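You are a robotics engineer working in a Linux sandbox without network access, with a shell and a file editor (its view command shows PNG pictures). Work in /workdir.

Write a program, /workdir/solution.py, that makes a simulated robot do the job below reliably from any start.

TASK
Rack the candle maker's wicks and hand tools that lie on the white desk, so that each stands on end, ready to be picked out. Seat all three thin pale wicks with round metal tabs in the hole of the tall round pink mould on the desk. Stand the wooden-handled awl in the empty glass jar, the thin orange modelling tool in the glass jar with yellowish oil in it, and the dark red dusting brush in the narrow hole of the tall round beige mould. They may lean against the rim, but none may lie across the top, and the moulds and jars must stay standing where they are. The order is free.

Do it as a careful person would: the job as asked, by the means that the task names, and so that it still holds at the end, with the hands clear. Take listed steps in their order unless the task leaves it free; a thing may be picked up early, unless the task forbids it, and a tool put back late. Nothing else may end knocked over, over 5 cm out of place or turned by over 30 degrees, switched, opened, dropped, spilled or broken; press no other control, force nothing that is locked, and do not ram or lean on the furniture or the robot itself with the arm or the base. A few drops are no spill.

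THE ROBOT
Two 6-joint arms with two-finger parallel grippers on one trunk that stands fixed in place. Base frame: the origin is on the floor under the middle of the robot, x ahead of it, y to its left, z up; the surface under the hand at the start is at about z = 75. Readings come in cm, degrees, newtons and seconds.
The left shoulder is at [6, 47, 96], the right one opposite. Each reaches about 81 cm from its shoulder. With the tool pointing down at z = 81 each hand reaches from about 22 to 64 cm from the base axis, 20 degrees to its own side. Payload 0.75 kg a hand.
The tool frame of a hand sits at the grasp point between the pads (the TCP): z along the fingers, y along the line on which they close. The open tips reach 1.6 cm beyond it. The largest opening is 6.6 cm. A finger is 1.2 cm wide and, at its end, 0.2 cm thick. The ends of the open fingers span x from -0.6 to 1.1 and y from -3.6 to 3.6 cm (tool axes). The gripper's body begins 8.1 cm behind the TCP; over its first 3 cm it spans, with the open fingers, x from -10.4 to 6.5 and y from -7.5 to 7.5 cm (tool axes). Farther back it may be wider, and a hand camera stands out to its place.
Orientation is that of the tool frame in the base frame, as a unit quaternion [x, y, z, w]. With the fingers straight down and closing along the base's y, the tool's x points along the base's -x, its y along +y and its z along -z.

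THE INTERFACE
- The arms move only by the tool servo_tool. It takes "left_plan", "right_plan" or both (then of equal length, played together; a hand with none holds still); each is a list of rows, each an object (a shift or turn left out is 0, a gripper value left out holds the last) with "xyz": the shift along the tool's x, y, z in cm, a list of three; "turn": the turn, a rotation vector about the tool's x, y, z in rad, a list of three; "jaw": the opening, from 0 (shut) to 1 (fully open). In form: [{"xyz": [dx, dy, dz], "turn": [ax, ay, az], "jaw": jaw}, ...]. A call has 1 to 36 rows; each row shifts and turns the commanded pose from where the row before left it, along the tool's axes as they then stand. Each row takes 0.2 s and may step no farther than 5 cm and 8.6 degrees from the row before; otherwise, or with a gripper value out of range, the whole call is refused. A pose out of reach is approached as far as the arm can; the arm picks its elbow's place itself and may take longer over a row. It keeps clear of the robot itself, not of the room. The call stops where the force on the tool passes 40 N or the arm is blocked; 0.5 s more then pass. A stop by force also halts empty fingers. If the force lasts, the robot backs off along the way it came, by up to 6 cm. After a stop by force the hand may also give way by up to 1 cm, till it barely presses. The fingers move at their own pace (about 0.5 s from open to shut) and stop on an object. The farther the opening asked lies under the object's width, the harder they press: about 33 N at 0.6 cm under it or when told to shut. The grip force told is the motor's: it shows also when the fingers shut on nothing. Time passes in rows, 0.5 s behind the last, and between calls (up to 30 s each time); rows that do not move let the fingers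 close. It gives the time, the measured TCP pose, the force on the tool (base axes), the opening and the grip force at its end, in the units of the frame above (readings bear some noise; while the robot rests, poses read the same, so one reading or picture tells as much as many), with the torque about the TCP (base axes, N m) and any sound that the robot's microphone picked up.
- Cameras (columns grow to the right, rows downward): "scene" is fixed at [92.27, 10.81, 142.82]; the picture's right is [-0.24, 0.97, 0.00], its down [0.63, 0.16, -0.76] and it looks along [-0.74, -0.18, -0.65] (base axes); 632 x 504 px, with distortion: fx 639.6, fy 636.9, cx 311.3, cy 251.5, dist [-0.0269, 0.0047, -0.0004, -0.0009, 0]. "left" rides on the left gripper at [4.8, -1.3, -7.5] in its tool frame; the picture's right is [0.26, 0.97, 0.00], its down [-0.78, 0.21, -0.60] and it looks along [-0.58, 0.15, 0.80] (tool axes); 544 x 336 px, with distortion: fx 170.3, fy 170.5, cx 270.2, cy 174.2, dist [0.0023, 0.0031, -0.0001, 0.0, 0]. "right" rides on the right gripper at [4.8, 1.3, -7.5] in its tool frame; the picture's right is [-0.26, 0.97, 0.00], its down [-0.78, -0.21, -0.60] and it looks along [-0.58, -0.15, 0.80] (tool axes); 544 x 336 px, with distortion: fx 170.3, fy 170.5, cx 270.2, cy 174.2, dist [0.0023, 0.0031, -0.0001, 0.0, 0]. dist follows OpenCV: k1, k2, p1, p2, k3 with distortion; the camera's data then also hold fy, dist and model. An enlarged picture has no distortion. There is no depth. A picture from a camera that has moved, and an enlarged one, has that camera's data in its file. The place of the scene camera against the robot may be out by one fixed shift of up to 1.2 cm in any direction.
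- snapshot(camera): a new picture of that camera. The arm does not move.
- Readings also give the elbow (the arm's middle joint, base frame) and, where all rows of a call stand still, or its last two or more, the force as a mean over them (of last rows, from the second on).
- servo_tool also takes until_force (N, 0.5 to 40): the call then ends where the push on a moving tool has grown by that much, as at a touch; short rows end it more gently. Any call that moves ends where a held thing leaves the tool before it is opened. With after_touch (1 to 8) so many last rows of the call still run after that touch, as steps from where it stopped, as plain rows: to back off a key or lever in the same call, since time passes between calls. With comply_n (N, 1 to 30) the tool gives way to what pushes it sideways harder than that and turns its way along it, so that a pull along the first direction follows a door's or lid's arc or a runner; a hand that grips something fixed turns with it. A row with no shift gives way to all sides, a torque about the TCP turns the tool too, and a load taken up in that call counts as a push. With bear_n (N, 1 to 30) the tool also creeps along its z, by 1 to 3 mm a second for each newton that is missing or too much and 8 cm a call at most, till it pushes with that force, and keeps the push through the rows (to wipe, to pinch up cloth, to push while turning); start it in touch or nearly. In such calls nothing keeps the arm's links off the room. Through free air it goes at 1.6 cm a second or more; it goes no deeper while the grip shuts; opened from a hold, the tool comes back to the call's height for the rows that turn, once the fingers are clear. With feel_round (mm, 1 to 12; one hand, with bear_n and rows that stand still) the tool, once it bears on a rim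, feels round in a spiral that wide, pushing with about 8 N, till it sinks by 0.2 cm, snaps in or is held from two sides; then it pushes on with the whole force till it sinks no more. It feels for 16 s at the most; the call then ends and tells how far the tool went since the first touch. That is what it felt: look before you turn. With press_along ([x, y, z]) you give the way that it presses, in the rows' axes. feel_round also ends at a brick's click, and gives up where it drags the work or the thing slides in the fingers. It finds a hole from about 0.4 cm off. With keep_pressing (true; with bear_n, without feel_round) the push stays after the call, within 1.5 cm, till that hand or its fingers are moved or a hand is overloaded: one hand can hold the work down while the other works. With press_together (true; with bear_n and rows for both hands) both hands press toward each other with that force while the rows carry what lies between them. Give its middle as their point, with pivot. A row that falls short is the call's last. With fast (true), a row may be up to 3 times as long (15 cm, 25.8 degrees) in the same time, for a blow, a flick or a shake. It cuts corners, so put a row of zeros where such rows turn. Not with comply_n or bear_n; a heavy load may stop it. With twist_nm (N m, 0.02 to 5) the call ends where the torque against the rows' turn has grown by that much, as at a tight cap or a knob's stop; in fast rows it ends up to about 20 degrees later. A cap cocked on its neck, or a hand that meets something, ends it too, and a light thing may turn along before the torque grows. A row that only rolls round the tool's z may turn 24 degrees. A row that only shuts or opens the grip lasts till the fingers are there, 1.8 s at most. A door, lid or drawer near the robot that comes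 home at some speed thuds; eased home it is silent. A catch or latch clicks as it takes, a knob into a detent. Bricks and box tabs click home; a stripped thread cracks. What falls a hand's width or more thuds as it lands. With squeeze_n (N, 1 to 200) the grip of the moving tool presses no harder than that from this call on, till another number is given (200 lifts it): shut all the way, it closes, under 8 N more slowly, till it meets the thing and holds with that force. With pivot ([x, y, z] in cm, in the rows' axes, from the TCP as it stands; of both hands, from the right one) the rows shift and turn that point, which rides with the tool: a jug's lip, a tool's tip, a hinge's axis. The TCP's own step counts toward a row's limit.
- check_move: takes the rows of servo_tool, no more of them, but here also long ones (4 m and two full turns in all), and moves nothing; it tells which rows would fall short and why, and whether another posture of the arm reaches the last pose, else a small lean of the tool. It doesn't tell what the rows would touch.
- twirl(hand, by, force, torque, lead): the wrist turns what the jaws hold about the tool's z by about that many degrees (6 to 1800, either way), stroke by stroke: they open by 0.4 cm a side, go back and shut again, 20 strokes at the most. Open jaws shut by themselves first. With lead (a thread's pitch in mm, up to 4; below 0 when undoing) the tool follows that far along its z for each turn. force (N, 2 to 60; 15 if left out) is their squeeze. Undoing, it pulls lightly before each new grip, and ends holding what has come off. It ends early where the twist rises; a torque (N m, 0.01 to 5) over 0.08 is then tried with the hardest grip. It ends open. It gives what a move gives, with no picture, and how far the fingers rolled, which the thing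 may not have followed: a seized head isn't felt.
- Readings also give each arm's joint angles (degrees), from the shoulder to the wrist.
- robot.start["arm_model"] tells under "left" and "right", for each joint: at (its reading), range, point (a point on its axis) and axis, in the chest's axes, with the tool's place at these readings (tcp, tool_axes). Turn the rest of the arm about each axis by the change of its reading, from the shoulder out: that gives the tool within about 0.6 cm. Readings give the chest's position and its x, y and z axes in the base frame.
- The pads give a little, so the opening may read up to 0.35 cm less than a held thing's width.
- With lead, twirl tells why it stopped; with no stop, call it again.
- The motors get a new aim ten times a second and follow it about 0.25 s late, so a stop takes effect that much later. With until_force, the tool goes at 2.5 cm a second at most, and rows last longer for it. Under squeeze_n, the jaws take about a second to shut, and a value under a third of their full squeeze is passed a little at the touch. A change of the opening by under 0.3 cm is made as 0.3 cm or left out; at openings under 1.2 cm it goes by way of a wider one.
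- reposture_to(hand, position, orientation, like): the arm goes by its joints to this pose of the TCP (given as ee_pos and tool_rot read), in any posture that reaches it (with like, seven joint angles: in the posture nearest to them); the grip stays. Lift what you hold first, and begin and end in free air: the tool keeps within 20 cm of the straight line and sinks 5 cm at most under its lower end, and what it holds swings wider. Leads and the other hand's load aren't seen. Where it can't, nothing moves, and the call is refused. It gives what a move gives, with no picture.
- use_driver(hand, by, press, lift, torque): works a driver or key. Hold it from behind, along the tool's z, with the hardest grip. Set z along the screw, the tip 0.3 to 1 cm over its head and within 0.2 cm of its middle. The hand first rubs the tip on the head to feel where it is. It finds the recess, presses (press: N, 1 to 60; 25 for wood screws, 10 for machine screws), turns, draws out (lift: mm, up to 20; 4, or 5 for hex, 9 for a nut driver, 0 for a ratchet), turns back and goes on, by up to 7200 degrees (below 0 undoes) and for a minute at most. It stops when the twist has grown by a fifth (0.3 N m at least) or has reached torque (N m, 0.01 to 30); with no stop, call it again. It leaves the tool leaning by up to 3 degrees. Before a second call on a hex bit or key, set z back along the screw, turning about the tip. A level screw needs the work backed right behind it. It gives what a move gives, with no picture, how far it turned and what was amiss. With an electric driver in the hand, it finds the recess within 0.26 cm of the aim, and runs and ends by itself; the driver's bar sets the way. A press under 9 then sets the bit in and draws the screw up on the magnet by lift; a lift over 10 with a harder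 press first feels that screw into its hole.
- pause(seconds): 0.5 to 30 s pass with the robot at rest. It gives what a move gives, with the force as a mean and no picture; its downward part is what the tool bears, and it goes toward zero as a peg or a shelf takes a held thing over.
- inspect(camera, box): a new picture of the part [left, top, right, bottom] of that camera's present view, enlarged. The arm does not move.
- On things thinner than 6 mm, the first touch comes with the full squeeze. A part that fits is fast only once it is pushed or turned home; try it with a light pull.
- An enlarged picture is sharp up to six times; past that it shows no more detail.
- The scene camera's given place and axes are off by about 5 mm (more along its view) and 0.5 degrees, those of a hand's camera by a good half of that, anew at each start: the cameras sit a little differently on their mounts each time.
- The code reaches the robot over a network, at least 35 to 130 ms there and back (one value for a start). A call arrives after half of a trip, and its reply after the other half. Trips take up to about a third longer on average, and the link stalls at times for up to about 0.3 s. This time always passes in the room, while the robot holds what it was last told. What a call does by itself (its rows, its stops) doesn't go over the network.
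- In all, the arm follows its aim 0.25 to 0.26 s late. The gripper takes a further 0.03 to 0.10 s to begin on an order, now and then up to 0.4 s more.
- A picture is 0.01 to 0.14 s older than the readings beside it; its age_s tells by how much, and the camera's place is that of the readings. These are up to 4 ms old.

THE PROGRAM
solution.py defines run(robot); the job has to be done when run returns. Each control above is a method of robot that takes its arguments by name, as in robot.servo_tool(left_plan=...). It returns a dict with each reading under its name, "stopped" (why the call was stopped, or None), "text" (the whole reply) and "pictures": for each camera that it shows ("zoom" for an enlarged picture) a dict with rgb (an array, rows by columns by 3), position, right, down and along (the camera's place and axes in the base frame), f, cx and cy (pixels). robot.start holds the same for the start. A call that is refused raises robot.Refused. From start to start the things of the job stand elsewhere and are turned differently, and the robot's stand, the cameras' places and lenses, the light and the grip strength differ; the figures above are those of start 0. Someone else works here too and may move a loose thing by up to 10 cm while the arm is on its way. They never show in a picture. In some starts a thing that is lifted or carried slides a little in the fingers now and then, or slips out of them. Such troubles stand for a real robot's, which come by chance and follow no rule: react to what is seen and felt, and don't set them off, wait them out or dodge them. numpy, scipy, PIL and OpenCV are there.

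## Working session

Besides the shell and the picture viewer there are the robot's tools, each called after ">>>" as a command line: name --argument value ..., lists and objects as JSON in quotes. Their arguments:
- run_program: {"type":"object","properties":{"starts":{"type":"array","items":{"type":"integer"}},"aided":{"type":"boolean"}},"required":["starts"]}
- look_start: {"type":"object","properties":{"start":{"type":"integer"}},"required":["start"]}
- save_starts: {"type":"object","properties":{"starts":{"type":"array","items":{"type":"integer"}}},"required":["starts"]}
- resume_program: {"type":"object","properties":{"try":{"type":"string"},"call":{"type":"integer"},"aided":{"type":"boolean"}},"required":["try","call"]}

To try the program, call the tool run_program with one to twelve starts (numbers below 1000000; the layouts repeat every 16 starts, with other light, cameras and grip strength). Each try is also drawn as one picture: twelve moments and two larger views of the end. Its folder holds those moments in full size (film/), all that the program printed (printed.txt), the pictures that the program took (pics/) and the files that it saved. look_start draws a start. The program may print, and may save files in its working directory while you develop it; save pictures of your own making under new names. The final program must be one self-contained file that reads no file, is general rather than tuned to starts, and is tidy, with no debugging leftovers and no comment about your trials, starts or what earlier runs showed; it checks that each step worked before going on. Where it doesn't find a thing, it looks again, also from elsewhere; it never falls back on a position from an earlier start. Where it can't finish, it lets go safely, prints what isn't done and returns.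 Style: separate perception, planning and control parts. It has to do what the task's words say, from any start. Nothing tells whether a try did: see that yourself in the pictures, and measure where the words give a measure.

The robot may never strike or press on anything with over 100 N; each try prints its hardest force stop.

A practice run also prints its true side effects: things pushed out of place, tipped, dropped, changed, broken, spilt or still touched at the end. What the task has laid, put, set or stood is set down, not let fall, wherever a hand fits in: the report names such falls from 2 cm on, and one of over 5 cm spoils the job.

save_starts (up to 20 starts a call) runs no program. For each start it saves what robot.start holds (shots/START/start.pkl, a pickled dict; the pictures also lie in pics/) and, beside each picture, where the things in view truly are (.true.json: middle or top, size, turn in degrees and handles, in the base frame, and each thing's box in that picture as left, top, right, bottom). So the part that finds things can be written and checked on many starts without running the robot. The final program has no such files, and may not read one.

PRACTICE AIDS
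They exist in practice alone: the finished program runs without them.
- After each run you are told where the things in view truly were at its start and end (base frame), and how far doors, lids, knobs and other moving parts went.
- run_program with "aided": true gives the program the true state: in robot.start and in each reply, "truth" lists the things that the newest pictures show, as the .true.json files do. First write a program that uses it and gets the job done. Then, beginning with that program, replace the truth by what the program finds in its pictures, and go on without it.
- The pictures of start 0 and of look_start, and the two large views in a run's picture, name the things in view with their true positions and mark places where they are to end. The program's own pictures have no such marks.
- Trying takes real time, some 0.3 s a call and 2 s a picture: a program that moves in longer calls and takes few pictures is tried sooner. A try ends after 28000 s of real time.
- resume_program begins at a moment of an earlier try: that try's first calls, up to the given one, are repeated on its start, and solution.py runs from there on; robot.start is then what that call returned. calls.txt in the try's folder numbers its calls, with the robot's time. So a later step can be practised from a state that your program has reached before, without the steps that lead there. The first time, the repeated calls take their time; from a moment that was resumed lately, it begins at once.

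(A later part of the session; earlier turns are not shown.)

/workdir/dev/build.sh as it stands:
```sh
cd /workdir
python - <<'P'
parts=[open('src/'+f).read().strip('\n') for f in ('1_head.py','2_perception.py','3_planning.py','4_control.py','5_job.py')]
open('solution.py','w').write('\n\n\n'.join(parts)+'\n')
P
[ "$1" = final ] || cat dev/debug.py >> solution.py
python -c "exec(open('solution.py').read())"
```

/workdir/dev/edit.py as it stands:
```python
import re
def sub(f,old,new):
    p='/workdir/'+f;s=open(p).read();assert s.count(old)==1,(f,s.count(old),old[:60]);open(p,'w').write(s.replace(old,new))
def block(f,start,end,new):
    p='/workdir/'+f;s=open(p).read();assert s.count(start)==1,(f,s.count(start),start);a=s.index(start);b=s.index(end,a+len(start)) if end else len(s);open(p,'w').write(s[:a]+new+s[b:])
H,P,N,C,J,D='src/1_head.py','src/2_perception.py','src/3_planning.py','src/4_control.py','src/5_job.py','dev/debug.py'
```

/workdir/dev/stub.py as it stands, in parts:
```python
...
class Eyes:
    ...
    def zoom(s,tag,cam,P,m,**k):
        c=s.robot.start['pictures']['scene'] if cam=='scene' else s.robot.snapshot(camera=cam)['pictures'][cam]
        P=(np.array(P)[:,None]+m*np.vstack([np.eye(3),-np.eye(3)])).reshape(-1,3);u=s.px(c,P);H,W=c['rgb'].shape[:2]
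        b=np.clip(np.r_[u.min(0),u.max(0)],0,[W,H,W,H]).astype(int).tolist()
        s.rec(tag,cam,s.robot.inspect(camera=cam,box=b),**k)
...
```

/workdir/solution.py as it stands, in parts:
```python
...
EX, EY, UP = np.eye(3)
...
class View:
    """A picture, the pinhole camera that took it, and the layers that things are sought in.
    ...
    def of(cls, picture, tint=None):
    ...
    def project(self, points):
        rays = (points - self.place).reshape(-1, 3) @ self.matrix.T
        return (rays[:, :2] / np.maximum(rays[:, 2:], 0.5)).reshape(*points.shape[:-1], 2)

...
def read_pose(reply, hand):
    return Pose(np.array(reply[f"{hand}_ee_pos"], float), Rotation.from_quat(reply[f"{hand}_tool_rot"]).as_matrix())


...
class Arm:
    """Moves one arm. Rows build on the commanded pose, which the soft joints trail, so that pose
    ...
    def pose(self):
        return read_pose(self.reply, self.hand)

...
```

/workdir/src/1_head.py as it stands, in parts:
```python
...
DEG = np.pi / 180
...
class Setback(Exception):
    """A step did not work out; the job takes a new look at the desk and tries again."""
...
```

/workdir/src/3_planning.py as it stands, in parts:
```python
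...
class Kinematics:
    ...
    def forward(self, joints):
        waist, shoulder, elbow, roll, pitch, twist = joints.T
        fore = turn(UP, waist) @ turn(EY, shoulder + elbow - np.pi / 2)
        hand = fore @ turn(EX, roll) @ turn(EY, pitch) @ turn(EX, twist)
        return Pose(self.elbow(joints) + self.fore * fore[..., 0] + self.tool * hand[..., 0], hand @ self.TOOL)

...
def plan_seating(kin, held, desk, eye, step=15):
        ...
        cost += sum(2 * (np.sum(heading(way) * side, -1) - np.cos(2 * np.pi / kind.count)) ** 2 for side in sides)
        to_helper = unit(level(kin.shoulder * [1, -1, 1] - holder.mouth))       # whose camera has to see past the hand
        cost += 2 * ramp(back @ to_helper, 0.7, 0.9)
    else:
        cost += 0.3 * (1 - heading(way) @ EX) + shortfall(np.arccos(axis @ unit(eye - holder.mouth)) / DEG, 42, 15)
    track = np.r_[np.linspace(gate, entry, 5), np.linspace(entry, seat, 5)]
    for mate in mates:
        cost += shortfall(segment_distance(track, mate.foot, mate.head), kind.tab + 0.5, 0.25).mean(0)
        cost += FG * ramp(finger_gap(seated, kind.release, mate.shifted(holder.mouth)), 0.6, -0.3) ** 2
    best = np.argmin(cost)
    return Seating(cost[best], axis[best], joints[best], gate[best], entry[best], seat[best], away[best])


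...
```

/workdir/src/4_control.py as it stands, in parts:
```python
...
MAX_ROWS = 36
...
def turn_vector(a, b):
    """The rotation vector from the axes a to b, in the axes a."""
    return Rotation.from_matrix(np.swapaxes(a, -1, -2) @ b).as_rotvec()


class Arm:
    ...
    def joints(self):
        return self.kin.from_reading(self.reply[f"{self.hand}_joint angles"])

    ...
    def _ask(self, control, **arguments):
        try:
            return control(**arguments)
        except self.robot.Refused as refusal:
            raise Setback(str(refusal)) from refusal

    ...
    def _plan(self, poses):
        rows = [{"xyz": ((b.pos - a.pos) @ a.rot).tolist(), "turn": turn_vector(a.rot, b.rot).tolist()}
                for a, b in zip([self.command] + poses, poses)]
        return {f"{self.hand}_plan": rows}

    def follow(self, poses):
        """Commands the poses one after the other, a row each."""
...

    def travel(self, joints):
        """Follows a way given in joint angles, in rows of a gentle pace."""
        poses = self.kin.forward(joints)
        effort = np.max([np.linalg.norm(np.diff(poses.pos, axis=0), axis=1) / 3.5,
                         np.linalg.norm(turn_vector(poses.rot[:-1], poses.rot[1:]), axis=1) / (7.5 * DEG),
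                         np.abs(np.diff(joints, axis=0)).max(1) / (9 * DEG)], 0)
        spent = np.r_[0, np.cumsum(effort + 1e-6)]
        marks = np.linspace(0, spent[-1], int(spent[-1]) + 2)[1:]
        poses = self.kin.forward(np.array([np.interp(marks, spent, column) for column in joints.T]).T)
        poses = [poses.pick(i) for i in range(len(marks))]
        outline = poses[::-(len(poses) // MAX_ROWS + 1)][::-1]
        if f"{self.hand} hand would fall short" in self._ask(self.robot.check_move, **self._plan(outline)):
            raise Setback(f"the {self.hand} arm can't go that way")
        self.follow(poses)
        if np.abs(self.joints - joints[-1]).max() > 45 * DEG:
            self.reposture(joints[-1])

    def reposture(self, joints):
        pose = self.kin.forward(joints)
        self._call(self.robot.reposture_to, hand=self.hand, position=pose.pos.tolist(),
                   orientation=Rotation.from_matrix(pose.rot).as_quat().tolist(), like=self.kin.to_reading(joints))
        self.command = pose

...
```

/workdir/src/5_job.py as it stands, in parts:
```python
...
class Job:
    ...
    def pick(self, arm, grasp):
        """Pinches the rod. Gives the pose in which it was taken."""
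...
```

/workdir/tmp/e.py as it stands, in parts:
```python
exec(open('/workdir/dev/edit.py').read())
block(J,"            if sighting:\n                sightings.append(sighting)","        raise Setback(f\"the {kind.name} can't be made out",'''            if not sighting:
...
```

```bash
cd /workdir; python - <<'E'
exec(open('/workdir/dev/edit.py').read())
sub(N,"cost += FG * ramp","cost += 6 * ramp")
block(C,"    def travel(self, joints):","    def reposture(self, joints):",'''    def _paced(self, joints):
        """The poses along a way given in joint angles, in rows of a gentle pace."""
        poses = self.kin.forward(joints)
        effort = np.max([np.linalg.norm(np.diff(poses.pos, axis=0), axis=1) / 3.5,
                         np.linalg.norm(turn_vector(poses.rot[:-1], poses.rot[1:]), axis=1) / (7.5 * DEG),
                         np.abs(np.diff(joints, axis=0)).max(1) / (9 * DEG)], 0)
        spent = np.r_[0, np.cumsum(effort + 1e-6)]
        marks = np.linspace(0, spent[-1], int(spent[-1]) + 2)[1:]
        poses = self.kin.forward(np.array([np.interp(marks, spent, column) for column in joints.T]).T)
        return [poses.pick(i) for i in range(len(marks))]

    def travel(self, joints):
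        """Follows a way given in joint angles. If rows can't lead the arm through a straight wrist,
        that short stretch is gone by the joints."""
        poses = self._paced(joints)
        outline = poses[::-(len(poses) // MAX_ROWS + 1)][::-1]
        straight = np.flatnonzero(np.abs(joints[:, 4]) < 12 * DEG)
        if f"{self.hand} hand would fall short" not in self._ask(self.robot.check_move, **self._plan(outline)):
            self.follow(poses)
        elif len(straight) and 1 < straight[0] and straight[-1] < len(joints) - 2:
            self.travel(joints[:straight[0]])
            self.reposture(joints[straight[-1] + 1])
            self.travel(joints[straight[-1] + 1:])
        else:
            raise Setback(f"the {self.hand} arm can't go that way")
        if np.abs(self.joints - joints[-1]).max() > 45 * DEG:
            self.reposture(joints[-1])

''')
E
sh dev/build.sh; awk 'length>120' src/*.py
```

```text
(no output)
```

>>> run_program --starts '[410,401,101,114,202,119]'

```text
start 410: the program ran to its end; ended at 511 s after 557 calls; force stops 0; side effects: none; picture: runs/048_start410/film.png
truly, at the start (base frame, cm): tabbed wick middle [27.0, 20.0, 75.3], turned -90.0 degrees; tall pink tulip mould middle [54.2, 23.5, 78.0], turned 104.0 degrees; tabbed wick middle [37.0, 12.0, 75.4], turned -90.0 degrees; tabbed wick middle [27.0, 28.0, 75.3], turned -90.0 degrees; wooden awl middle [26.1, -8.1, 75.7], turned -96.0 degrees; empty candle jar middle [44.0, -1.0, 78.4], turned -90.0 degrees; orange modelling tool middle [35.0, -0.3, 75.5], turned 77.0 degrees; empty candle jar middle [51.5, 13.7, 78.4], turned -111.0 degrees; dusting brush middle [40.3, -37.2, 75.6], turned -8.0 degrees; tall rosebud mould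 middle [52.1, -11.3, 78.0], turned -21.0 degrees; warming plate middle [68.8, 26.3, 80.4], turned -88.0 degrees; warming plate cord middle [59.9, -24.0, 75.7]; fan button middle [70.4, 4.1, 77.9], slid to -0.0 (shut 0.0, open 0.2)
truly, at the end (base frame, cm): tabbed wick middle [54.9, 23.7, 82.0], turned -159.0 degrees; tall pink tulip mould middle [54.2, 23.5, 78.0], turned 104.0 degrees; tabbed wick middle [53.4, 22.9, 82.0], turned 147.0 degrees; tabbed wick middle [53.6, 25.3, 81.8], turned 175.0 degrees; wooden awl middle [45.5, -0.7, 81.2], turned -173.0 degrees; empty candle jar middle [44.0, -1.0, 78.4], turned -90.0 degrees; orange modelling tool middle [54.2, 13.8, 82.4], turned 0.0 degrees; empty candle jar middle [51.5, 13.7, 78.4], turned -111.0 degrees; dusting brush middle [56.2, -11.5, 84.8], turned -5.0 degrees; tall rosebud mould middle [52.1, -11.3, 78.0], turned -21.0 degrees; warming plate cord middle [59.9, -24.0, 75.7]
truly, parts that move: fan button slides from 0 (shut) to 2 (open) mm: -0 at the start, -0 to -0 on the way, -0 at the end; fan rotor turns from 0 (shut) to 360 (open) degrees: 0 at the start, 0 to 0 on the way, 0 at the end; hot plate knob turns from 0 (shut) to 240 (open) degrees: 0 at the start, 0 to 0 on the way, 0 at the end; warming plate plus key slides from 0 (shut) to 2 (open) mm: -0 at the start, -0 to -0 on the way, -0 at the end; warming plate minus key slides from 0 (shut) to 2 (open) mm: -0 at the start, -0 to -0 on the way, -0 at the end; dial turns from 0 (shut) to 355 (open) degrees: 0 at the start, 0 to 0 on the way, 0 at the end
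All wicks and tools stand in their holders.

start 401: the program ran to its end; ended at 464 s after 608 calls; force stops 0; side effects: none; picture: runs/048_start401/film.png
truly, at the start (base frame, cm): tabbed wick middle [27.0, 20.0, 75.3], turned -90.0 degrees; tall pink tulip mould middle [41.9, 21.0, 78.0], turned 91.0 degrees; tabbed wick middle [37.0, 12.0, 75.4], turned -90.0 degrees; tabbed wick middle [27.0, 28.0, 75.3], turned -90.0 degrees; wooden awl middle [31.7, 2.8, 75.7], turned -167.0 degrees; empty candle jar middle [47.0, 4.4, 78.4], turned 73.0 degrees; orange modelling tool middle [28.0, -10.8, 75.5], turned -57.0 degrees; empty candle jar middle [54.5, 15.9, 78.4], turned -12.0 degrees; dusting brush middle [29.8, -34.4, 75.6], turned -67.0 degrees; tall rosebud mould middle [40.1, -15.8, 78.0], turned -93.0 degrees
truly, at the end (base frame, cm): tabbed wick middle [42.0, 22.8, 82.0], turned 7.0 degrees; tall pink tulip mould middle [41.9, 21.0, 78.0], turned 91.0 degrees; tabbed wick middle [41.3, 20.8, 82.0], turned 52.0 degrees; tabbed wick middle [42.7, 20.6, 82.0], turned 68.0 degrees; wooden awl middle [48.4, 4.9, 81.2], turned -143.0 degrees; empty candle jar middle [47.0, 4.4, 78.4], turned 73.0 degrees; orange modelling tool middle [56.6, 17.6, 82.4], turned -141.0 degrees; empty candle jar middle [54.5, 15.9, 78.4], turned -12.0 degrees; dusting brush middle [42.0, -12.2, 84.8], turned 64.0 degrees; tall rosebud mould middle [40.1, -15.8, 78.0], turned -93.0 degrees; small weighing cup middle [16.5, 67.5, 77.3], turned -90.0 degrees
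truly, parts that move: fan button slides from 0 (shut) to 2 (open) mm: -0 at the start, -0 to -0 on the way, -0 at the end; fan rotor turns from 0 (shut) to 360 (open) degrees: 0 at the start, 0 to 0 on the way, 0 at the end; top drawer unit drawer slides from 0 (shut) to 535 (open) mm: 0 at the start, 0 to 0 on the way, 0 at the end; dial turns from 0 (shut) to 355 (open) degrees: 0 at the start, 0 to 0 on the way, 0 at the end
All wicks and tools stand in their holders.

start 101: the program ran to its end; ended at 508 s after 604 calls; force stops 0; side effects: none; picture: runs/048_start101/film.png
truly, at the start (base frame, cm): tabbed wick middle [27.0, 30.0, 75.3], turned -90.0 degrees; tall pink tulip mould middle [53.3, 32.2, 78.0], turned 34.0 degrees; tabbed wick middle [37.0, 22.0, 75.4], turned -90.0 degrees; tabbed wick middle [27.0, 38.0, 75.3], turned -90.0 degrees; wooden awl middle [31.3, 14.0, 75.7], turned 172.0 degrees; empty candle jar middle [48.2, 6.4, 78.4], turned 43.0 degrees; orange modelling tool middle [31.2, 3.7, 75.5], turned -162.0 degrees; empty candle jar middle [49.4, 20.5, 78.4], turned 178.0 degrees; dusting brush middle [32.3, -28.5, 75.6], turned -91.0 degrees; tall rosebud mould middle [51.0, -5.7, 78.0], turned 12.0 degrees; warming plate cord middle [59.9, -14.0, 75.7]; fan button middle [70.4, 14.1, 77.9], slid to -0.0 (shut 0.0, open 0.2)
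truly, at the end (base frame, cm): tabbed wick middle [52.8, 31.7, 82.0], turned 1.0 degrees; tall pink tulip mould middle [53.3, 32.2, 78.0], turned 34.0 degrees; tabbed wick middle [53.9, 32.3, 82.0], turned 135.0 degrees; tabbed wick middle [52.9, 33.0, 82.0], turned -18.0 degrees; wooden awl middle [49.7, 6.4, 81.2], turned 177.0 degrees; empty candle jar middle [48.2, 6.4, 78.4], turned 43.0 degrees; orange modelling tool middle [52.1, 20.5, 82.4], turned -179.0 degrees; empty candle jar middle [49.4, 20.5, 78.4], turned 178.0 degrees; dusting brush middle [54.9, -5.3, 84.8], turned 7.0 degrees; tall rosebud mould middle [51.0, -5.7, 78.0], turned 12.0 degrees
truly, parts that move: fan button slides from 0 (shut) to 2 (open) mm: -0 at the start, -0 to -0 on the way, -0 at the end; fan rotor turns from 0 (shut) to 360 (open) degrees: 0 at the start, 0 to 0 on the way, 0 at the end; dial turns from 0 (shut) to 355 (open) degrees: 0 at the start, 0 to 0 on the way, 0 at the end; wick case lid turns from 0 (shut) to 125 (open) degrees: -0 at the start, -0 to -0 on the way, -0 at the end
Trying again: the modelling tool is not where it was seen
All wicks and tools stand in their holders.

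start 114: the program ran to its end; ended at 490 s after 593 calls; force stops 0; side effects: none; picture: runs/048_start114/film.png
truly, at the start (base frame, cm): tabbed wick middle [27.0, 20.0, 75.3], turned -90.0 degrees; tall pink tulip mould middle [52.3, 21.1, 78.0], turned 78.0 degrees; tabbed wick middle [37.0, 12.0, 75.4], turned -90.0 degrees; tabbed wick middle [27.0, 28.0, 75.3], turned -90.0 degrees; wooden awl middle [32.1, 3.8, 75.7], turned 134.0 degrees; empty candle jar middle [44.0, -1.0, 78.4], turned -90.0 degrees; orange modelling tool middle [44.2, -7.6, 75.5], turned -6.0 degrees; empty candle jar middle [54.2, 8.1, 78.4], turned -179.0 degrees; dusting brush middle [36.0, -34.2, 75.6], turned -111.0 degrees; tall rosebud mould middle [44.9, -20.0, 78.0], turned 107.0 degrees; warming plate cord middle [59.9, -24.0, 75.7]; warming plate middle [68.8, 26.3, 80.4], turned -88.0 degrees
truly, at the end (base frame, cm): tabbed wick middle [51.9, 20.5, 82.0], turned 35.0 degrees; tall pink tulip mould middle [52.3, 21.1, 78.0], turned 78.0 degrees; tabbed wick middle [53.2, 21.2, 82.0], turned -176.0 degrees; tabbed wick middle [51.3, 22.5, 82.0], turned 159.0 degrees; wooden awl middle [44.6, 0.4, 81.2], turned -124.0 degrees; empty candle jar middle [44.0, -1.0, 78.4], turned -90.0 degrees; orange modelling tool middle [51.5, 7.9, 82.4], turned 1.0 degrees; empty candle jar middle [54.2, 8.1, 78.4], turned -179.0 degrees; dusting brush middle [41.0, -19.9, 84.8], turned 176.0 degrees; tall rosebud mould middle [44.9, -20.0, 78.0], turned 107.0 degrees; small weighing cup middle [16.5, 67.5, 77.3], turned -90.0 degrees
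truly, parts that move: fan button slides from 0 (shut) to 2 (open) mm: -0 at the start, -0 to -0 on the way, -0 at the end; fan rotor turns from 0 (shut) to 360 (open) degrees: 0 at the start, 0 to 0 on the way, 0 at the end; dial turns from 0 (shut) to 355 (open) degrees: 0 at the start, 0 to 0 on the way, 0 at the end
All wicks and tools stand in their holders.

start 202: the program ran to its end; ended at 525 s after 589 calls; force stops 0; side effects: none; picture: runs/048_start202/film.png
truly, at the start (base frame, cm): tabbed wick middle [27.0, 20.0, 75.3], turned -90.0 degrees; tall pink tulip mould middle [54.2, 23.5, 78.0], turned 104.0 degrees; tabbed wick middle [37.0, 12.0, 75.4], turned -90.0 degrees; tabbed wick middle [27.0, 28.0, 75.3], turned -90.0 degrees; wooden awl middle [26.1, -8.1, 75.7], turned -96.0 degrees; empty candle jar middle [44.0, -1.0, 78.4], turned -90.0 degrees; orange modelling tool middle [35.0, -0.3, 75.5], turned 77.0 degrees; empty candle jar middle [51.5, 13.7, 78.4], turned -111.0 degrees; dusting brush middle [40.3, -37.2, 75.6], turned -8.0 degrees; tall rosebud mould middle [52.1, -11.3, 78.0], turned -21.0 degrees; warming plate cord middle [59.9, -24.0, 75.7]
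truly, at the end (base frame, cm): tabbed wick middle [52.4, 23.8, 82.0], turned 112.0 degrees; tall pink tulip mould middle [54.2, 23.5, 78.0], turned 105.0 degrees; tabbed wick middle [54.2, 22.6, 82.0], turned -126.0 degrees; tabbed wick middle [54.7, 24.2, 82.0], turned 161.0 degrees; wooden awl middle [44.9, -2.3, 81.2], turned 112.0 degrees; empty candle jar middle [44.0, -1.0, 78.4], turned -90.0 degrees; orange modelling tool middle [51.3, 16.4, 82.4], turned 91.0 degrees; empty candle jar middle [51.5, 13.7, 78.4], turned -111.0 degrees; dusting brush middle [50.4, -14.9, 84.8], turned -117.0 degrees; tall rosebud mould middle [52.1, -11.3, 78.0], turned -21.0 degrees; warming plate cord middle [59.9, -24.0, 75.7]
truly, parts that move: fan rotor turns from 0 (shut) to 360 (open) degrees: 0 at the start, 0 to 0 on the way, 0 at the end; fan button slides from 0 (shut) to 2 (open) mm: -0 at the start, -0 to -0 on the way, -0 at the end; dial turns from 0 (shut) to 355 (open) degrees: 0 at the start, 0 to 0 on the way, 0 at the end; wick case lid turns from 0 (shut) to 125 (open) degrees: -0 at the start, -0 to -0 on the way, -0 at the end
All wicks and tools stand in their holders.

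start 119: the program ran to its end; ended at 515 s after 594 calls; force stops 1, the hardest at 40 N; side effects: none; picture: runs/048_start119/film.png
truly, at the start (base frame, cm): tabbed wick middle [27.0, 25.0, 75.3], turned -90.0 degrees; tall pink tulip mould middle [42.8, 28.1, 78.0], turned -115.0 degrees; tabbed wick middle [37.0, 17.0, 75.4], turned -90.0 degrees; tabbed wick middle [27.0, 33.0, 75.3], turned -90.0 degrees; wooden awl middle [24.6, -6.9, 75.7], turned -93.0 degrees; empty candle jar middle [44.0, 4.0, 78.4], turned -90.0 degrees; orange modelling tool middle [36.3, -10.9, 75.5], turned -85.0 degrees; empty candle jar middle [51.2, 13.6, 78.4], turned -160.0 degrees; dusting brush middle [41.4, -32.5, 75.6], turned -86.0 degrees; tall rosebud mould middle [47.6, -9.2, 78.0], turned -177.0 degrees; warming plate middle [68.8, 31.3, 80.4], turned -88.0 degrees
truly, at the end (base frame, cm): tabbed wick middle [43.3, 29.0, 82.0], turned 3.0 degrees; tall pink tulip mould middle [42.8, 28.1, 78.0], turned -115.0 degrees; tabbed wick middle [42.1, 27.9, 82.0], turned 146.0 degrees; tabbed wick middle [43.4, 27.7, 82.0], turned -156.0 degrees; wooden awl middle [44.7, 5.3, 81.2], turned -116.0 degrees; empty candle jar middle [44.0, 4.0, 78.4], turned -90.0 degrees; orange modelling tool middle [53.7, 14.7, 82.5], turned -148.0 degrees; empty candle jar middle [51.2, 13.6, 78.4], turned -160.0 degrees; dusting brush middle [43.5, -9.9, 84.8], turned -172.0 degrees; tall rosebud mould middle [47.6, -9.2, 78.0], turned -177.0 degrees
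truly, parts that move: fan rotor turns from 0 (shut) to 360 (open) degrees: 0 at the start, 0 to 0 on the way, 0 at the end; fan button slides from 0 (shut) to 2 (open) mm: -0 at the start, -0 to -0 on the way, -0 at the end; dial turns from 0 (shut) to 355 (open) degrees: 0 at the start, 0 to 0 on the way, 0 at the end; wick case lid turns from 0 (shut) to 125 (open) degrees: -0 at the start, -0 to -0 on the way, -0 at the end
STOP c34 1 (left hand):  at 40 N ; the commanded pose is now the measured one
Trying again: stopped in row 1 (left hand): the force on the tool passed its limit at 40 N (the readings are fAll wicks and tools stand in their holders.
```

```bash
cd /workdir; grep -h "CHECK\|REPOST\|TIGHT\|OUTOF" runs/048_*/out.txt | cut -c1-200; head -24 runs/048_start119/out.txt | cut -c1-200; sed -n 22,40p runs/048_start119/calls.txt | cut -c1-420
```

```text
  66 c85 OUTOFREACH servo_tool [('left hand out of reach, approached as far as the arm can', "row 9 (row 9: the arm can't take that pose from this posture; short by 0.7 cm and 2.0 degrees)")]
  67 c86 REPOSTURE
   4 c12 survey scene p 0.97 [41.9 28.6] b 0.92 [46.2 -8.9] j 0.86 [50.1 14. ] e 0.87 [42.6  4.4] | b 1.08 [ 39. -30.] a 1.06 [23. -3.] m 1.03 [ 35. -11.] w 0.81 [26. 34.] w 0.80 [36. 18.] w 0.70 [26.
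   4 c12 RACK wick [25.68 33.64 75.32] 2.2 left [7. 1. 0. 0.] [-35.  -5. 143.   0.  42. 145.]
  13 c17   close 0.64 [ 1.26 -0.57] -3.0
  14 c20   close 0.67 [0.06 0.05] 0.0
  16 c22     nb pink mould s 0.91 0.0 r0
  19 c27   close 0.60 [ 1.05 -0.17] 0.5
  24 c33   feel True [-0.13  0.08  0.03]
STOP c34 1 (left hand):  at 40 N ; the commanded pose is now the measured one
Trying again: stopped in row 1 (left hand): the force on the tool passed its limit at 40 N (the readings are from after the stop); the commanded pose is now the measured one
  33 c47 survey scene p 0.97 [43.2 28.1] b 0.92 [47.5 -9.4] j 0.85 [51.4 13.5] e 0.87 [43.9  3.9] | b 1.08 [ 41. -31.] a 1.06 [24. -4.] m 1.03 [ 36. -11.] w 0.82 [27. 34.] w 0.78 [37. 17.] w 0.72 [27.
  33 c47 RACK wick [26.96 33.61 75.32] 4.6 left [7.8 1.  0.  0. ] [-33.  -3. 140.   0.  42. 146.]
  43 c52   close 0.66 [0.06 0.04] -3.2
  47 c58   close 0.62 [ 1.   -0.21] 0.3
  52 c64   feel True [-0.24  0.05  0.02]
  54 c65   jaws 1.45 -> 0.1
  56 c66   seating 0.1 [  3.  36. 113. -89.  94. 149.] [ 0.56 -0.33 -3.9 ] away [0.   0.94 0.33]
  60 c69     nb pink mould s 0.93 0.0 r0
  60 c70     nb jar with oil s 0.93 0.1 r-0
  60 c71     held 0.83 [0.   0.17 0.04] pin s 0.95 0.0 r0
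  66 c78     held 0.78 [ 0.37 -0.07  0.15] pin r 0.96 1.8 r-3
  66 c78   measured rough [ 0.41 -0.39  2.96] doubt 0.19 mis 0.1 tilt 2.9 
  72 c84     tab 0.96 [-0.04  0.08  0.11] pin s 0.94 0.0 r0
  72 c88     tab 0.85 [ 0.   -0.02 -0.03] pin r 0.98 1.7 r-3
  72 c88   measured fine [ 0.52 -0.17  0.83] doubt 0.12 mis 0.0 tilt 1.7 
22 15.7 s inspect
23 17.0 s servo_tool
24 18.2 s servo_tool
25 19.2 s servo_tool
26 19.3 s snapshot
27 19.4 s inspect
28 20.5 s servo_tool
29 21.3 s servo_tool
30 22.1 s servo_tool
31 22.9 s servo_tool
32 23.7 s servo_tool
33 24.5 s servo_tool
34 25.3 s servo_tool
35 26.1 s servo_tool
36 27.5 s servo_tool
37 27.6 s check_move
38 33.2 s servo_tool
39 33.3 s inspect
40 33.5 s inspect
```

```bash
cd /workdir; grep -B1 "^STOP" runs/0{29,31,33,35,37,44}_*/out.txt | cut -c1-170; cp solution.py tmp/sol_dbg.py; sh dev/build.sh final; cat >> solution.py <<'E'

def run(robot):
    np.set_printoptions(precision=2,suppress=True)
    arm=Arm(robot,'left')
    def p(t): print(t,arm.pose.pos,np.array(arm.reply['left_ft_force']),np.array(arm.reply['left_torque']),arm.gap,arm.pose.rot[:,1],arm.reply['stopped'])
    p('start')
    arm.reply=robot.pause(seconds=0.5);p('pause')
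    arm.reply=robot.servo_tool(left_plan=[{'jaw':0},{}]);p('shut')
    print(arm.reply['text'])
    robot.inspect(camera='left',box=[170,130,370,300])
    v=View.of(robot.snapshot(camera='scene')['pictures']['scene']);u=v.project(arm.pose.pos[None])[0]
    robot.inspect(camera='scene',box=[int(x) for x in (*(u-50),*(u+50))])
E
```

```text
runs/037_start415/out.txt- 166 c204   TIGHT left 10.2 2.4 2.4 apart 38.3 held 0.7
runs/037_start415/out.txt:STOP c206 14 (left hand): the held thing left the tool; the commanded pose is now the measured one
```

>>> resume_program --try "048_start119" --call 33

```text
start 119: the program crashed; ended at 25 s after 0 calls; force stops 0; side effects: none; picture: runs/049_start119/film.png
truly, at the start (base frame, cm): tabbed wick middle [27.0, 25.0, 75.3], turned -90.0 degrees; tall pink tulip mould middle [42.8, 28.1, 78.0], turned -115.0 degrees; tabbed wick middle [37.0, 17.0, 75.4], turned -90.0 degrees; tabbed wick middle [27.0, 33.0, 75.3], turned -90.0 degrees; wooden awl middle [24.6, -6.9, 75.7], turned -93.0 degrees; empty candle jar middle [44.0, 4.0, 78.4], turned -90.0 degrees; orange modelling tool middle [36.3, -10.9, 75.5], turned -85.0 degrees; empty candle jar middle [51.2, 13.6, 78.4], turned -160.0 degrees; dusting brush middle [41.4, -32.5, 75.6], turned -86.0 degrees; tall rosebud mould middle [47.6, -9.2, 78.0], turned -177.0 degrees; warming plate middle [68.8, 31.3, 80.4], turned -88.0 degrees
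truly, at the end (base frame, cm): tabbed wick middle [27.0, 25.0, 75.3], turned -90.0 degrees; tall pink tulip mould middle [42.8, 28.1, 78.0], turned -115.0 degrees; tabbed wick middle [37.0, 17.0, 75.4], turned -90.0 degrees; tabbed wick middle [27.0, 33.0, 75.3], turned -90.0 degrees; wooden awl middle [24.6, -6.9, 75.7], turned -93.0 degrees; empty candle jar middle [44.0, 4.0, 78.4], turned -90.0 degrees; orange modelling tool middle [36.3, -10.9, 75.5], turned -85.0 degrees; empty candle jar middle [51.2, 13.6, 78.4], turned -160.0 degrees; dusting brush middle [41.4, -32.5, 75.6], turned -86.0 degrees; tall rosebud mould middle [47.6, -9.2, 78.0], turned -177.0 degrees; small weighing cup middle [16.5, 72.5, 77.3], turned -90.0 degrees; warming plate middle [68.8, 31.3, 80.4], turned -88.0 degrees
Traceback (most recent call last):
  File "solution.py", line 1749, in run
    arm=Arm(robot,'left')
  File "solution.py", line 1220, in __init__
    self.kin = Kinematics(robot.start, hand)
               ~~~~~~~~~~^^^^^^^^^^^^^^^^^^^
  File "solution.py", line 869, in __init__
    pose, camera = read_pose(start, hand), start["pictures"][hand]
                                           ~~~~~~~~~~~~~~~~~^^^^^^
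KeyError: 'left'
```

```bash
cd /workdir; grep -c "force on the tool" runs/0{29,30,31,33,35,37,44}_*/{out,printed}.txt 2>/dev/null| grep -v ":0"; sh dev/build.sh final; cat >> solution.py <<'E'

def run(robot):
    np.set_printoptions(precision=2,suppress=True)
    def p(t,r): q=read_pose(r,'left');print(t,q.pos,np.array(r['left_ft_force']),np.array(r['left_torque']),r['left_finger_gap'],q.rot[:,1],q.rot[:,2],r['stopped']);return q
    p('start',robot.start)
    p('pause',robot.pause(seconds=0.5))
    robot.inspect(camera='left',box=[170,130,370,300])
    v=View.of(robot.snapshot(camera='scene')['pictures']['scene']);u=v.project(read_pose(robot.start,'left').pos[None])[0]
    robot.inspect(camera='scene',box=[int(x) for x in (*(u-[70,100]),*(u+[70,30]))])
    r=robot.servo_tool(left_plan=[{'jaw':0},{}]);q=p('shut',r)
    print(r['text'][:300])
    robot.inspect(camera='left',box=[170,130,370,300])
E
```

```text
runs/029_start119/out.txt:1
runs/029_start119/printed.txt:1
runs/030_start215/printed.txt:1
runs/031_start215/out.txt:1
runs/031_start215/printed.txt:1
runs/033_start305/out.txt:1
runs/033_start314/out.txt:1
runs/033_start305/printed.txt:1
runs/033_start314/printed.txt:1
```

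>>> resume_program --try "048_start119" --call 33

```text
start 119: the program ran to its end; ended at 27 s after 6 calls; force stops 1, the hardest at 40 N; side effects: none; picture: runs/050_start119/film.png
truly, at the start (base frame, cm): tabbed wick middle [27.0, 25.0, 75.3], turned -90.0 degrees; tall pink tulip mould middle [42.8, 28.1, 78.0], turned -115.0 degrees; tabbed wick middle [37.0, 17.0, 75.4], turned -90.0 degrees; tabbed wick middle [27.0, 33.0, 75.3], turned -90.0 degrees; wooden awl middle [24.6, -6.9, 75.7], turned -93.0 degrees; empty candle jar middle [44.0, 4.0, 78.4], turned -90.0 degrees; orange modelling tool middle [36.3, -10.9, 75.5], turned -85.0 degrees; empty candle jar middle [51.2, 13.6, 78.4], turned -160.0 degrees; dusting brush middle [41.4, -32.5, 75.6], turned -86.0 degrees; tall rosebud mould middle [47.6, -9.2, 78.0], turned -177.0 degrees; warming plate middle [68.8, 31.3, 80.4], turned -88.0 degrees
truly, at the end (base frame, cm): tabbed wick middle [27.0, 25.0, 75.3], turned -90.0 degrees; tall pink tulip mould middle [42.8, 28.1, 78.0], turned -115.0 degrees; tabbed wick middle [37.0, 17.0, 75.4], turned -90.0 degrees; tabbed wick middle [27.0, 33.4, 75.3], turned 90.0 degrees; wooden awl middle [24.6, -6.9, 75.7], turned -93.0 degrees; empty candle jar middle [44.0, 4.0, 78.4], turned -90.0 degrees; orange modelling tool middle [36.3, -10.9, 75.5], turned -85.0 degrees; empty candle jar middle [51.2, 13.6, 78.4], turned -160.0 degrees; dusting brush middle [41.4, -32.5, 75.6], turned -86.0 degrees; tall rosebud mould middle [47.6, -9.2, 78.0], turned -177.0 degrees; warming plate middle [68.8, 31.3, 80.4], turned -88.0 degrees
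start [24.82 33.17 76.6 ] [-0.6  2.9 11.9] [ 0.   -0.19  0.04] 1.52 [-0.04 -1.    0.01] [ 0.02 -0.01 -1.  ] None
pause [24.82 33.16 76.61] [-0.3  3.  10.5] [ 0.   -0.15  0.04] 1.52 [-0.04 -1.    0.01] [ 0.02 -0.01 -1.  ] None
shut [24.81 33.31 76.64] [-1.1 -1.2 -0.7] [-0.15 -0.2   0.06] 0.59 [-0.05 -1.    0.01] [ 0.01 -0.01 -1.  ] stopped in row 1 (left hand): the force on the tool passed its limit at 40 N (the readings are from after the stop); the commanded pose is now the measured one
time_s: 26.8
left_ee_pos: [24.81, 33.31, 76.64]
left_tool_rot: [1.0, -0.023, 0.006, 0.004]
left_ft_force: [-1.1, -1.2, -0.7]
left_mean force: [-0.81, 5.8, 11.99]
left_torque: [-0.15, -0.2, 0.06]
left_finger_gap: 0.59
left_grip_force: 0.2
left_joint angles: [36.1, 10.9, 0.0, 146.7, -0.2, 21.6, -146.4
```

```bash
cd /workdir; for r in 029_start119 031_start215 033_start305 033_start314; do grep -B8 "force on the tool" runs/$r/out.txt | grep "RACK\|feel\|force on\|jaws" | cut -c1-150; done; ls runs/050_start119/pics; python - <<'E'
import cv2,glob,numpy as np
F=sorted(glob.glob('/workdir/runs/050_start119/pics/*zoom.png'))
I=[cv2.imread(f) for f in F];I=[cv2.resize(i,(i.shape[1]*420//i.shape[0],420)) for i in I];cv2.imwrite('/workdir/tmp/a.png',np.hstack(I))
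E
```

```text
   4 c12 RACK wick [25.68 33.64 75.32] 2.7 left [7. 1. 0. 0.] [-37.  -7. 145.   0.  42. 142.]
  25 c33   feel True [-0.06  0.09  0.03]
Trying again: stopped in row 1 (left hand): the force on the tool passed its limit at 43 N (the readings are from after the stop); the commanded pose 
   4 c16 RACK wick [27.08 25.05 75.32] 1.5 left [7.8 1.  0.  0. ] [-50.   3. 133.   0.  44. 128.]
  23 c34   feel True [-0.09  0.12  0.06]
Trying again: stopped in row 1 (left hand): the force on the tool passed its limit at 40 N (the readings are from after the stop); the commanded pose 
   4 c15 RACK wick [25.9  27.64 75.32] 2.9 left [7.8 1.  5.  0. ] [-47.  -0. 137.   6.  40. 128.]
  22 c36   feel True [-0.14  0.1  -0.01]
Trying again: stopped in row 1 (left hand): the force on the tool passed its limit at 40 N (the readings are from after the stop); the commanded pose 
 241 c299 RACK modelling tool [34.61 -1.15 75.45] 1.1 left [10.2 -1.  25.   0. ] [-53.  38.  79. -25.  48.  62.]
 260 c321   feel True [-0.16  0.17  0.13]
Trying again: stopped in row 1 (left hand): the force on the tool passed its limit at 40 N (the readings are from after the stop); the commanded pose 
041_zoom.json
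041_zoom.png
042_scene.json
042_scene.png
043_zoom.json
043_zoom.png
045_zoom.json
045_zoom.png
```

View /workdir/tmp/a.png

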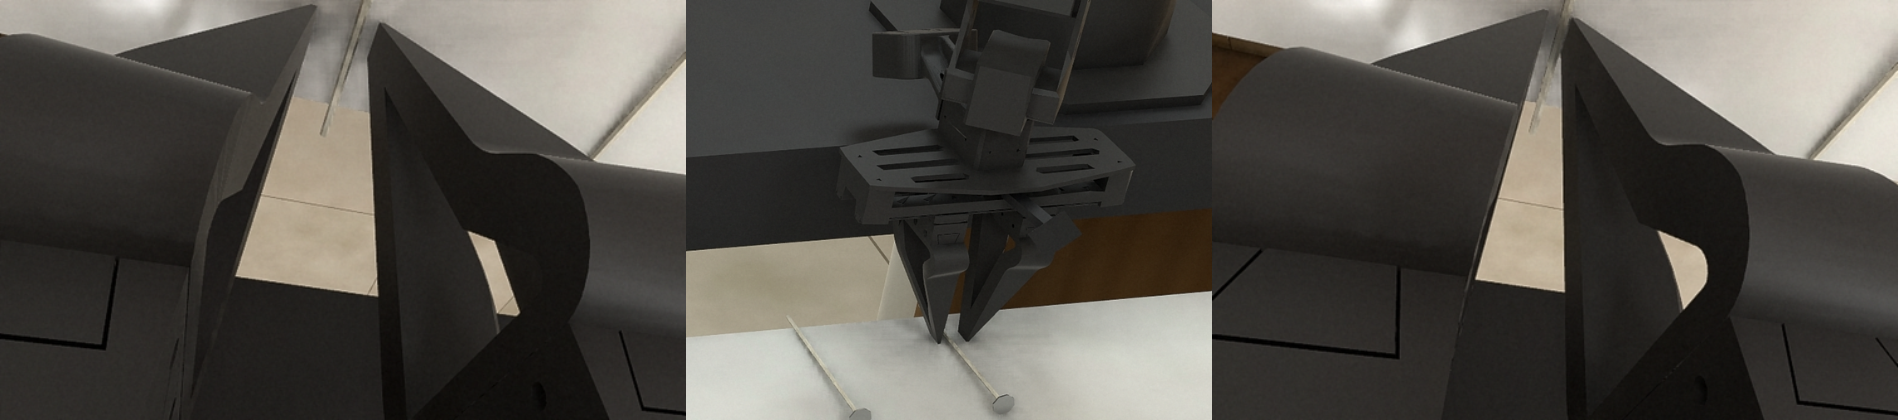

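```bash
cd /workdir; sh dev/build.sh final; cat >> solution.py <<'E'

def run(robot):
    np.set_printoptions(precision=2,suppress=True)
    def p(t,r): q=read_pose(r,'left');print(t,r['time_s'],q.pos,np.array(r['left_ft_force']),r['left_finger_gap'],r['left_grip_force'],r['stopped']);return q
    p('start',robot.start)
    r=robot.servo_tool(left_plan=[{'jaw':0},{}],squeeze_n=60);q=p('shut',r)
    r=robot.servo_tool(left_plan=[{'xyz':[0,0,-1]},{}]);q=p('up',r)
E
```

```text
(no output)
```

>>> resume_program --try "048_start119" --call 33

```text
start 119: the program ran to its end; ended at 26 s after 2 calls; force stops 1, the hardest at 40 N; side effects: none; picture: runs/051_start119/film.png
truly, at the start (base frame, cm): tabbed wick middle [27.0, 25.0, 75.3], turned -90.0 degrees; tall pink tulip mould middle [42.8, 28.1, 78.0], turned -115.0 degrees; tabbed wick middle [37.0, 17.0, 75.4], turned -90.0 degrees; tabbed wick middle [27.0, 33.0, 75.3], turned -90.0 degrees; wooden awl middle [24.6, -6.9, 75.7], turned -93.0 degrees; empty candle jar middle [44.0, 4.0, 78.4], turned -90.0 degrees; orange modelling tool middle [36.3, -10.9, 75.5], turned -85.0 degrees; empty candle jar middle [51.2, 13.6, 78.4], turned -160.0 degrees; dusting brush middle [41.4, -32.5, 75.6], turned -86.0 degrees; tall rosebud mould middle [47.6, -9.2, 78.0], turned -177.0 degrees; warming plate middle [68.8, 31.3, 80.4], turned -88.0 degrees
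truly, at the end (base frame, cm): tabbed wick middle [27.0, 25.0, 75.3], turned -90.0 degrees; tall pink tulip mould middle [42.8, 28.1, 78.0], turned -115.0 degrees; tabbed wick middle [37.0, 17.0, 75.4], turned -90.0 degrees; tabbed wick middle [27.1, 33.5, 75.3], turned 90.0 degrees; wooden awl middle [24.6, -6.9, 75.7], turned -93.0 degrees; empty candle jar middle [44.0, 4.0, 78.4], turned -90.0 degrees; orange modelling tool middle [36.3, -10.9, 75.5], turned -85.0 degrees; empty candle jar middle [51.2, 13.6, 78.4], turned -160.0 degrees; dusting brush middle [41.4, -32.5, 75.6], turned -86.0 degrees; tall rosebud mould middle [47.6, -9.2, 78.0], turned -177.0 degrees; warming plate middle [68.8, 31.3, 80.4], turned -88.0 degrees
start 24.5 [24.82 33.17 76.6 ] [-0.6  2.9 11.9] 1.52 1.5 None
shut 25.3 [24.8  33.33 76.61] [-3.6  0.   3.1] 0.76 0.1 stopped in row 1 (left hand): the force on the tool passed its limit at 40 N (the readings are from after the stop); the commanded pose is now the measured one
up 26.3 [24.51 33.61 77.17] [  1.7  -4.5 -13. ] 0.79 0.1 None
```

>>> resume_program --try "033_start305" --call 36

```text
start 305: the program ran to its end; ended at 24 s after 2 calls; force stops 1, the hardest at 40 N; side effects: none; picture: runs/052_start305/film.png
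truly, at the start (base frame, cm): tabbed wick middle [27.0, 20.0, 75.3], turned -90.0 degrees; tall pink tulip mould middle [41.9, 21.0, 78.0], turned 91.0 degrees; tabbed wick middle [37.0, 12.0, 75.4], turned -90.0 degrees; tabbed wick middle [27.0, 28.0, 75.3], turned -90.0 degrees; wooden awl middle [31.7, 2.8, 75.7], turned -167.0 degrees; empty candle jar middle [47.0, 4.4, 78.4], turned 73.0 degrees; orange modelling tool middle [28.0, -10.8, 75.5], turned -57.0 degrees; empty candle jar middle [54.5, 15.9, 78.4], turned -12.0 degrees; dusting brush middle [29.8, -34.4, 75.6], turned -67.0 degrees; tall rosebud mould middle [40.1, -15.8, 78.0], turned -93.0 degrees
truly, at the end (base frame, cm): tabbed wick middle [27.0, 20.0, 75.3], turned -90.0 degrees; tall pink tulip mould middle [41.9, 21.0, 78.0], turned 91.0 degrees; tabbed wick middle [37.0, 12.0, 75.4], turned -90.0 degrees; tabbed wick middle [27.1, 28.3, 75.3], turned 110.0 degrees; wooden awl middle [31.7, 2.8, 75.7], turned -167.0 degrees; empty candle jar middle [47.0, 4.4, 78.4], turned 73.0 degrees; orange modelling tool middle [28.0, -10.8, 75.5], turned -57.0 degrees; empty candle jar middle [54.5, 15.9, 78.4], turned -12.0 degrees; dusting brush middle [29.8, -34.4, 75.6], turned -67.0 degrees; tall rosebud mould middle [40.1, -15.8, 78.0], turned -93.0 degrees; small weighing cup middle [16.5, 67.5, 77.3], turned -90.0 degrees
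start 22.3 [23.7  27.97 76.6 ] [-0.6 -1.4  8.9] 1.57 0.9 None
shut 23.1 [23.69 28.23 76.61] [-0.9  3.6  0.1] 0.9 0.0 stopped in row 1 (left hand): the force on the tool passed its limit at 40 N (the readings are from after the stop); the commanded pose is now the measured one
up 24.0 [23.47 28.47 77.19] [  2.7  -1.3 -10.6] 0.9 0.1 None
```

>>> resume_program --try "031_start215" --call 34

```text
start 215: the program ran to its end; ended at 25 s after 2 calls; force stops 1, the hardest at 40 N; side effects: wick is still touched; picture: runs/053_start215/film.png
truly, at the start (base frame, cm): tabbed wick middle [27.0, 25.0, 75.3], turned -90.0 degrees; tall pink tulip mould middle [42.8, 28.1, 78.0], turned -115.0 degrees; tabbed wick middle [37.0, 17.0, 75.4], turned -90.0 degrees; tabbed wick middle [27.0, 33.0, 75.3], turned -90.0 degrees; wooden awl middle [24.6, -6.9, 75.7], turned -93.0 degrees; empty candle jar middle [44.0, 4.0, 78.4], turned -90.0 degrees; orange modelling tool middle [36.3, -10.9, 75.5], turned -85.0 degrees; empty candle jar middle [51.2, 13.6, 78.4], turned -160.0 degrees; dusting brush middle [41.4, -32.5, 75.6], turned -86.0 degrees; tall rosebud mould middle [47.6, -9.2, 78.0], turned -177.0 degrees
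truly, at the end (base frame, cm): tabbed wick middle [26.8, 25.8, 76.0], turned 90.0 degrees; tall pink tulip mould middle [42.8, 28.1, 78.0], turned -115.0 degrees; tabbed wick middle [37.0, 17.0, 75.4], turned -90.0 degrees; tabbed wick middle [27.0, 33.0, 75.3], turned -90.0 degrees; wooden awl middle [24.6, -6.9, 75.7], turned -93.0 degrees; empty candle jar middle [44.0, 4.0, 78.4], turned -90.0 degrees; orange modelling tool middle [36.3, -10.9, 75.5], turned -85.0 degrees; empty candle jar middle [51.2, 13.6, 78.4], turned -160.0 degrees; dusting brush middle [41.4, -32.5, 75.6], turned -86.0 degrees; tall rosebud mould middle [47.6, -9.2, 78.0], turned -177.0 degrees
start 22.9 [24.11 25.1  76.64] [0.3 1.5 8.8] 1.58 1.8 None
shut 23.7 [24.03 25.36 76.66] [-2.4  0.7 -0.7] 0.21 0.4 stopped in row 1 (left hand): the force on the tool passed its limit at 40 N (the readings are from after the stop); the commanded pose is now the measured one
up 24.7 [23.79 25.74 77.03] [  1.2  -3.3 -10.9] 0.21 0.0 None
```

```bash
cd /workdir; sh dev/build.sh final; cat >> solution.py <<'E'

def run(robot):
    np.set_printoptions(precision=2,suppress=True)
    def p(t,r): q=read_pose(r,'left');print(t,r['time_s'],q.pos,np.array(r['left_ft_force']),r['left_finger_gap'],r['left_grip_force'],r['stopped']);return q
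    r=robot.start;q=p('start',r)
    for _ in range(8):
        if r['left_ft_force'][2]<3: break
        r=robot.servo_tool(left_plan=[{'xyz':(0.1*UP@q.rot).tolist()}]);p('ease',r)
    r=robot.servo_tool(left_plan=[{'jaw':0},{}]);q=p('shut',r)
    r=robot.servo_tool(left_plan=[{'xyz':[0,0,-1]},{}]);q=p('up',r)
E
```

```text
(no output)
```

>>> resume_program --try "048_start119" --call 33

```text
start 119: the program ran to its end; ended at 28 s after 4 calls; force stops 0; side effects: wick is still touched; picture: runs/054_start119/film.png
truly, at the start (base frame, cm): tabbed wick middle [27.0, 25.0, 75.3], turned -90.0 degrees; tall pink tulip mould middle [42.8, 28.1, 78.0], turned -115.0 degrees; tabbed wick middle [37.0, 17.0, 75.4], turned -90.0 degrees; tabbed wick middle [27.0, 33.0, 75.3], turned -90.0 degrees; wooden awl middle [24.6, -6.9, 75.7], turned -93.0 degrees; empty candle jar middle [44.0, 4.0, 78.4], turned -90.0 degrees; orange modelling tool middle [36.3, -10.9, 75.5], turned -85.0 degrees; empty candle jar middle [51.2, 13.6, 78.4], turned -160.0 degrees; dusting brush middle [41.4, -32.5, 75.6], turned -86.0 degrees; tall rosebud mould middle [47.6, -9.2, 78.0], turned -177.0 degrees; warming plate middle [68.8, 31.3, 80.4], turned -88.0 degrees
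truly, at the end (base frame, cm): tabbed wick middle [27.0, 25.0, 75.3], turned -90.0 degrees; tall pink tulip mould middle [42.8, 28.1, 78.0], turned -115.0 degrees; tabbed wick middle [37.0, 17.0, 75.4], turned -90.0 degrees; tabbed wick middle [26.6, 33.5, 76.2], turned 90.0 degrees; wooden awl middle [24.6, -6.9, 75.7], turned -93.0 degrees; empty candle jar middle [44.0, 4.0, 78.4], turned -90.0 degrees; orange modelling tool middle [36.3, -10.9, 75.5], turned -85.0 degrees; empty candle jar middle [51.2, 13.6, 78.4], turned -160.0 degrees; dusting brush middle [41.4, -32.5, 75.6], turned -86.0 degrees; tall rosebud mould middle [47.6, -9.2, 78.0], turned -177.0 degrees; warming plate middle [68.8, 31.3, 80.4], turned -88.0 degrees
start 24.5 [24.82 33.17 76.6 ] [-0.6  2.9 11.9] 1.52 1.5 None
ease 25.3 [24.82 33.17 76.61] [0.7 2.2 5.2] 1.52 0.6 None
ease 26.1 [24.81 33.18 76.61] [ 2.1  2.1 -0.3] 1.49 0.1 None
shut 27.3 [24.69 33.19 76.64] [ 1.   0.3 -0.6] 0.1 33.1 None
up 28.3 [24.36 33.4  77.17] [  4.1  -2.2 -12. ] 0.1 33.4 None
```

>>> resume_program --try "033_start305" --call 36

```text
start 305: the program ran to its end; ended at 25 s after 3 calls; force stops 0; side effects: wick is still touched; picture: runs/055_start305/film.png
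truly, at the start (base frame, cm): tabbed wick middle [27.0, 20.0, 75.3], turned -90.0 degrees; tall pink tulip mould middle [41.9, 21.0, 78.0], turned 91.0 degrees; tabbed wick middle [37.0, 12.0, 75.4], turned -90.0 degrees; tabbed wick middle [27.0, 28.0, 75.3], turned -90.0 degrees; wooden awl middle [31.7, 2.8, 75.7], turned -167.0 degrees; empty candle jar middle [47.0, 4.4, 78.4], turned 73.0 degrees; orange modelling tool middle [28.0, -10.8, 75.5], turned -57.0 degrees; empty candle jar middle [54.5, 15.9, 78.4], turned -12.0 degrees; dusting brush middle [29.8, -34.4, 75.6], turned -67.0 degrees; tall rosebud mould middle [40.1, -15.8, 78.0], turned -93.0 degrees
truly, at the end (base frame, cm): tabbed wick middle [27.0, 20.0, 75.3], turned -90.0 degrees; tall pink tulip mould middle [41.9, 21.0, 78.0], turned 91.0 degrees; tabbed wick middle [37.0, 12.0, 75.4], turned -90.0 degrees; tabbed wick middle [26.8, 28.3, 76.0], turned 99.0 degrees; wooden awl middle [31.7, 2.8, 75.7], turned -167.0 degrees; empty candle jar middle [47.0, 4.4, 78.4], turned 73.0 degrees; orange modelling tool middle [28.0, -10.8, 75.5], turned -57.0 degrees; empty candle jar middle [54.5, 15.9, 78.4], turned -12.0 degrees; dusting brush middle [29.8, -34.4, 75.6], turned -67.0 degrees; tall rosebud mould middle [40.1, -15.8, 78.0], turned -93.0 degrees
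start 22.3 [23.7  27.97 76.6 ] [-0.6 -1.4  8.9] 1.57 0.9 None
ease 23.1 [23.69 27.99 76.6 ] [ 0.5  2.1 -1.2] 1.54 0.1 None
shut 24.0 [23.59 28.06 76.62] [ 1.  -2.2  1. ] 0.06 27.7 None
up 24.9 [23.5  28.14 77.15] [  5.7  -6.2 -11.5] 0.06 27.3 None
```

>>> resume_program --try "031_start215" --call 34

```text
start 215: the program ran to its end; ended at 27 s after 4 calls; force stops 0; side effects: wick is still touched; picture: runs/056_start215/film.png
truly, at the start (base frame, cm): tabbed wick middle [27.0, 25.0, 75.3], turned -90.0 degrees; tall pink tulip mould middle [42.8, 28.1, 78.0], turned -115.0 degrees; tabbed wick middle [37.0, 17.0, 75.4], turned -90.0 degrees; tabbed wick middle [27.0, 33.0, 75.3], turned -90.0 degrees; wooden awl middle [24.6, -6.9, 75.7], turned -93.0 degrees; empty candle jar middle [44.0, 4.0, 78.4], turned -90.0 degrees; orange modelling tool middle [36.3, -10.9, 75.5], turned -85.0 degrees; empty candle jar middle [51.2, 13.6, 78.4], turned -160.0 degrees; dusting brush middle [41.4, -32.5, 75.6], turned -86.0 degrees; tall rosebud mould middle [47.6, -9.2, 78.0], turned -177.0 degrees
truly, at the end (base frame, cm): tabbed wick middle [26.8, 25.6, 76.1], turned 91.0 degrees; tall pink tulip mould middle [42.8, 28.1, 78.0], turned -115.0 degrees; tabbed wick middle [37.0, 17.0, 75.4], turned -90.0 degrees; tabbed wick middle [27.0, 33.0, 75.3], turned -90.0 degrees; wooden awl middle [24.6, -6.9, 75.7], turned -93.0 degrees; empty candle jar middle [44.0, 4.0, 78.4], turned -90.0 degrees; orange modelling tool middle [36.3, -10.9, 75.5], turned -85.0 degrees; empty candle jar middle [51.2, 13.6, 78.4], turned -160.0 degrees; dusting brush middle [41.4, -32.5, 75.6], turned -86.0 degrees; tall rosebud mould middle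 [47.6, -9.2, 78.0], turned -177.0 degrees
start 22.9 [24.11 25.1  76.64] [0.3 1.5 8.8] 1.58 1.8 None
ease 23.7 [24.11 25.1  76.65] [ 0.1 -0.8  4.4] 1.56 0.3 None
ease 24.5 [24.1  25.11 76.65] [ 1.6 -2.4 -0.4] 1.54 0.1 None
shut 25.6 [24.11 25.21 76.68] [ 1.9  0.7 -0.2] 0.08 32.7 None
up 26.6 [23.83 25.55 77.04] [  3.6  -4.1 -11.1] 0.08 32.8 None
```

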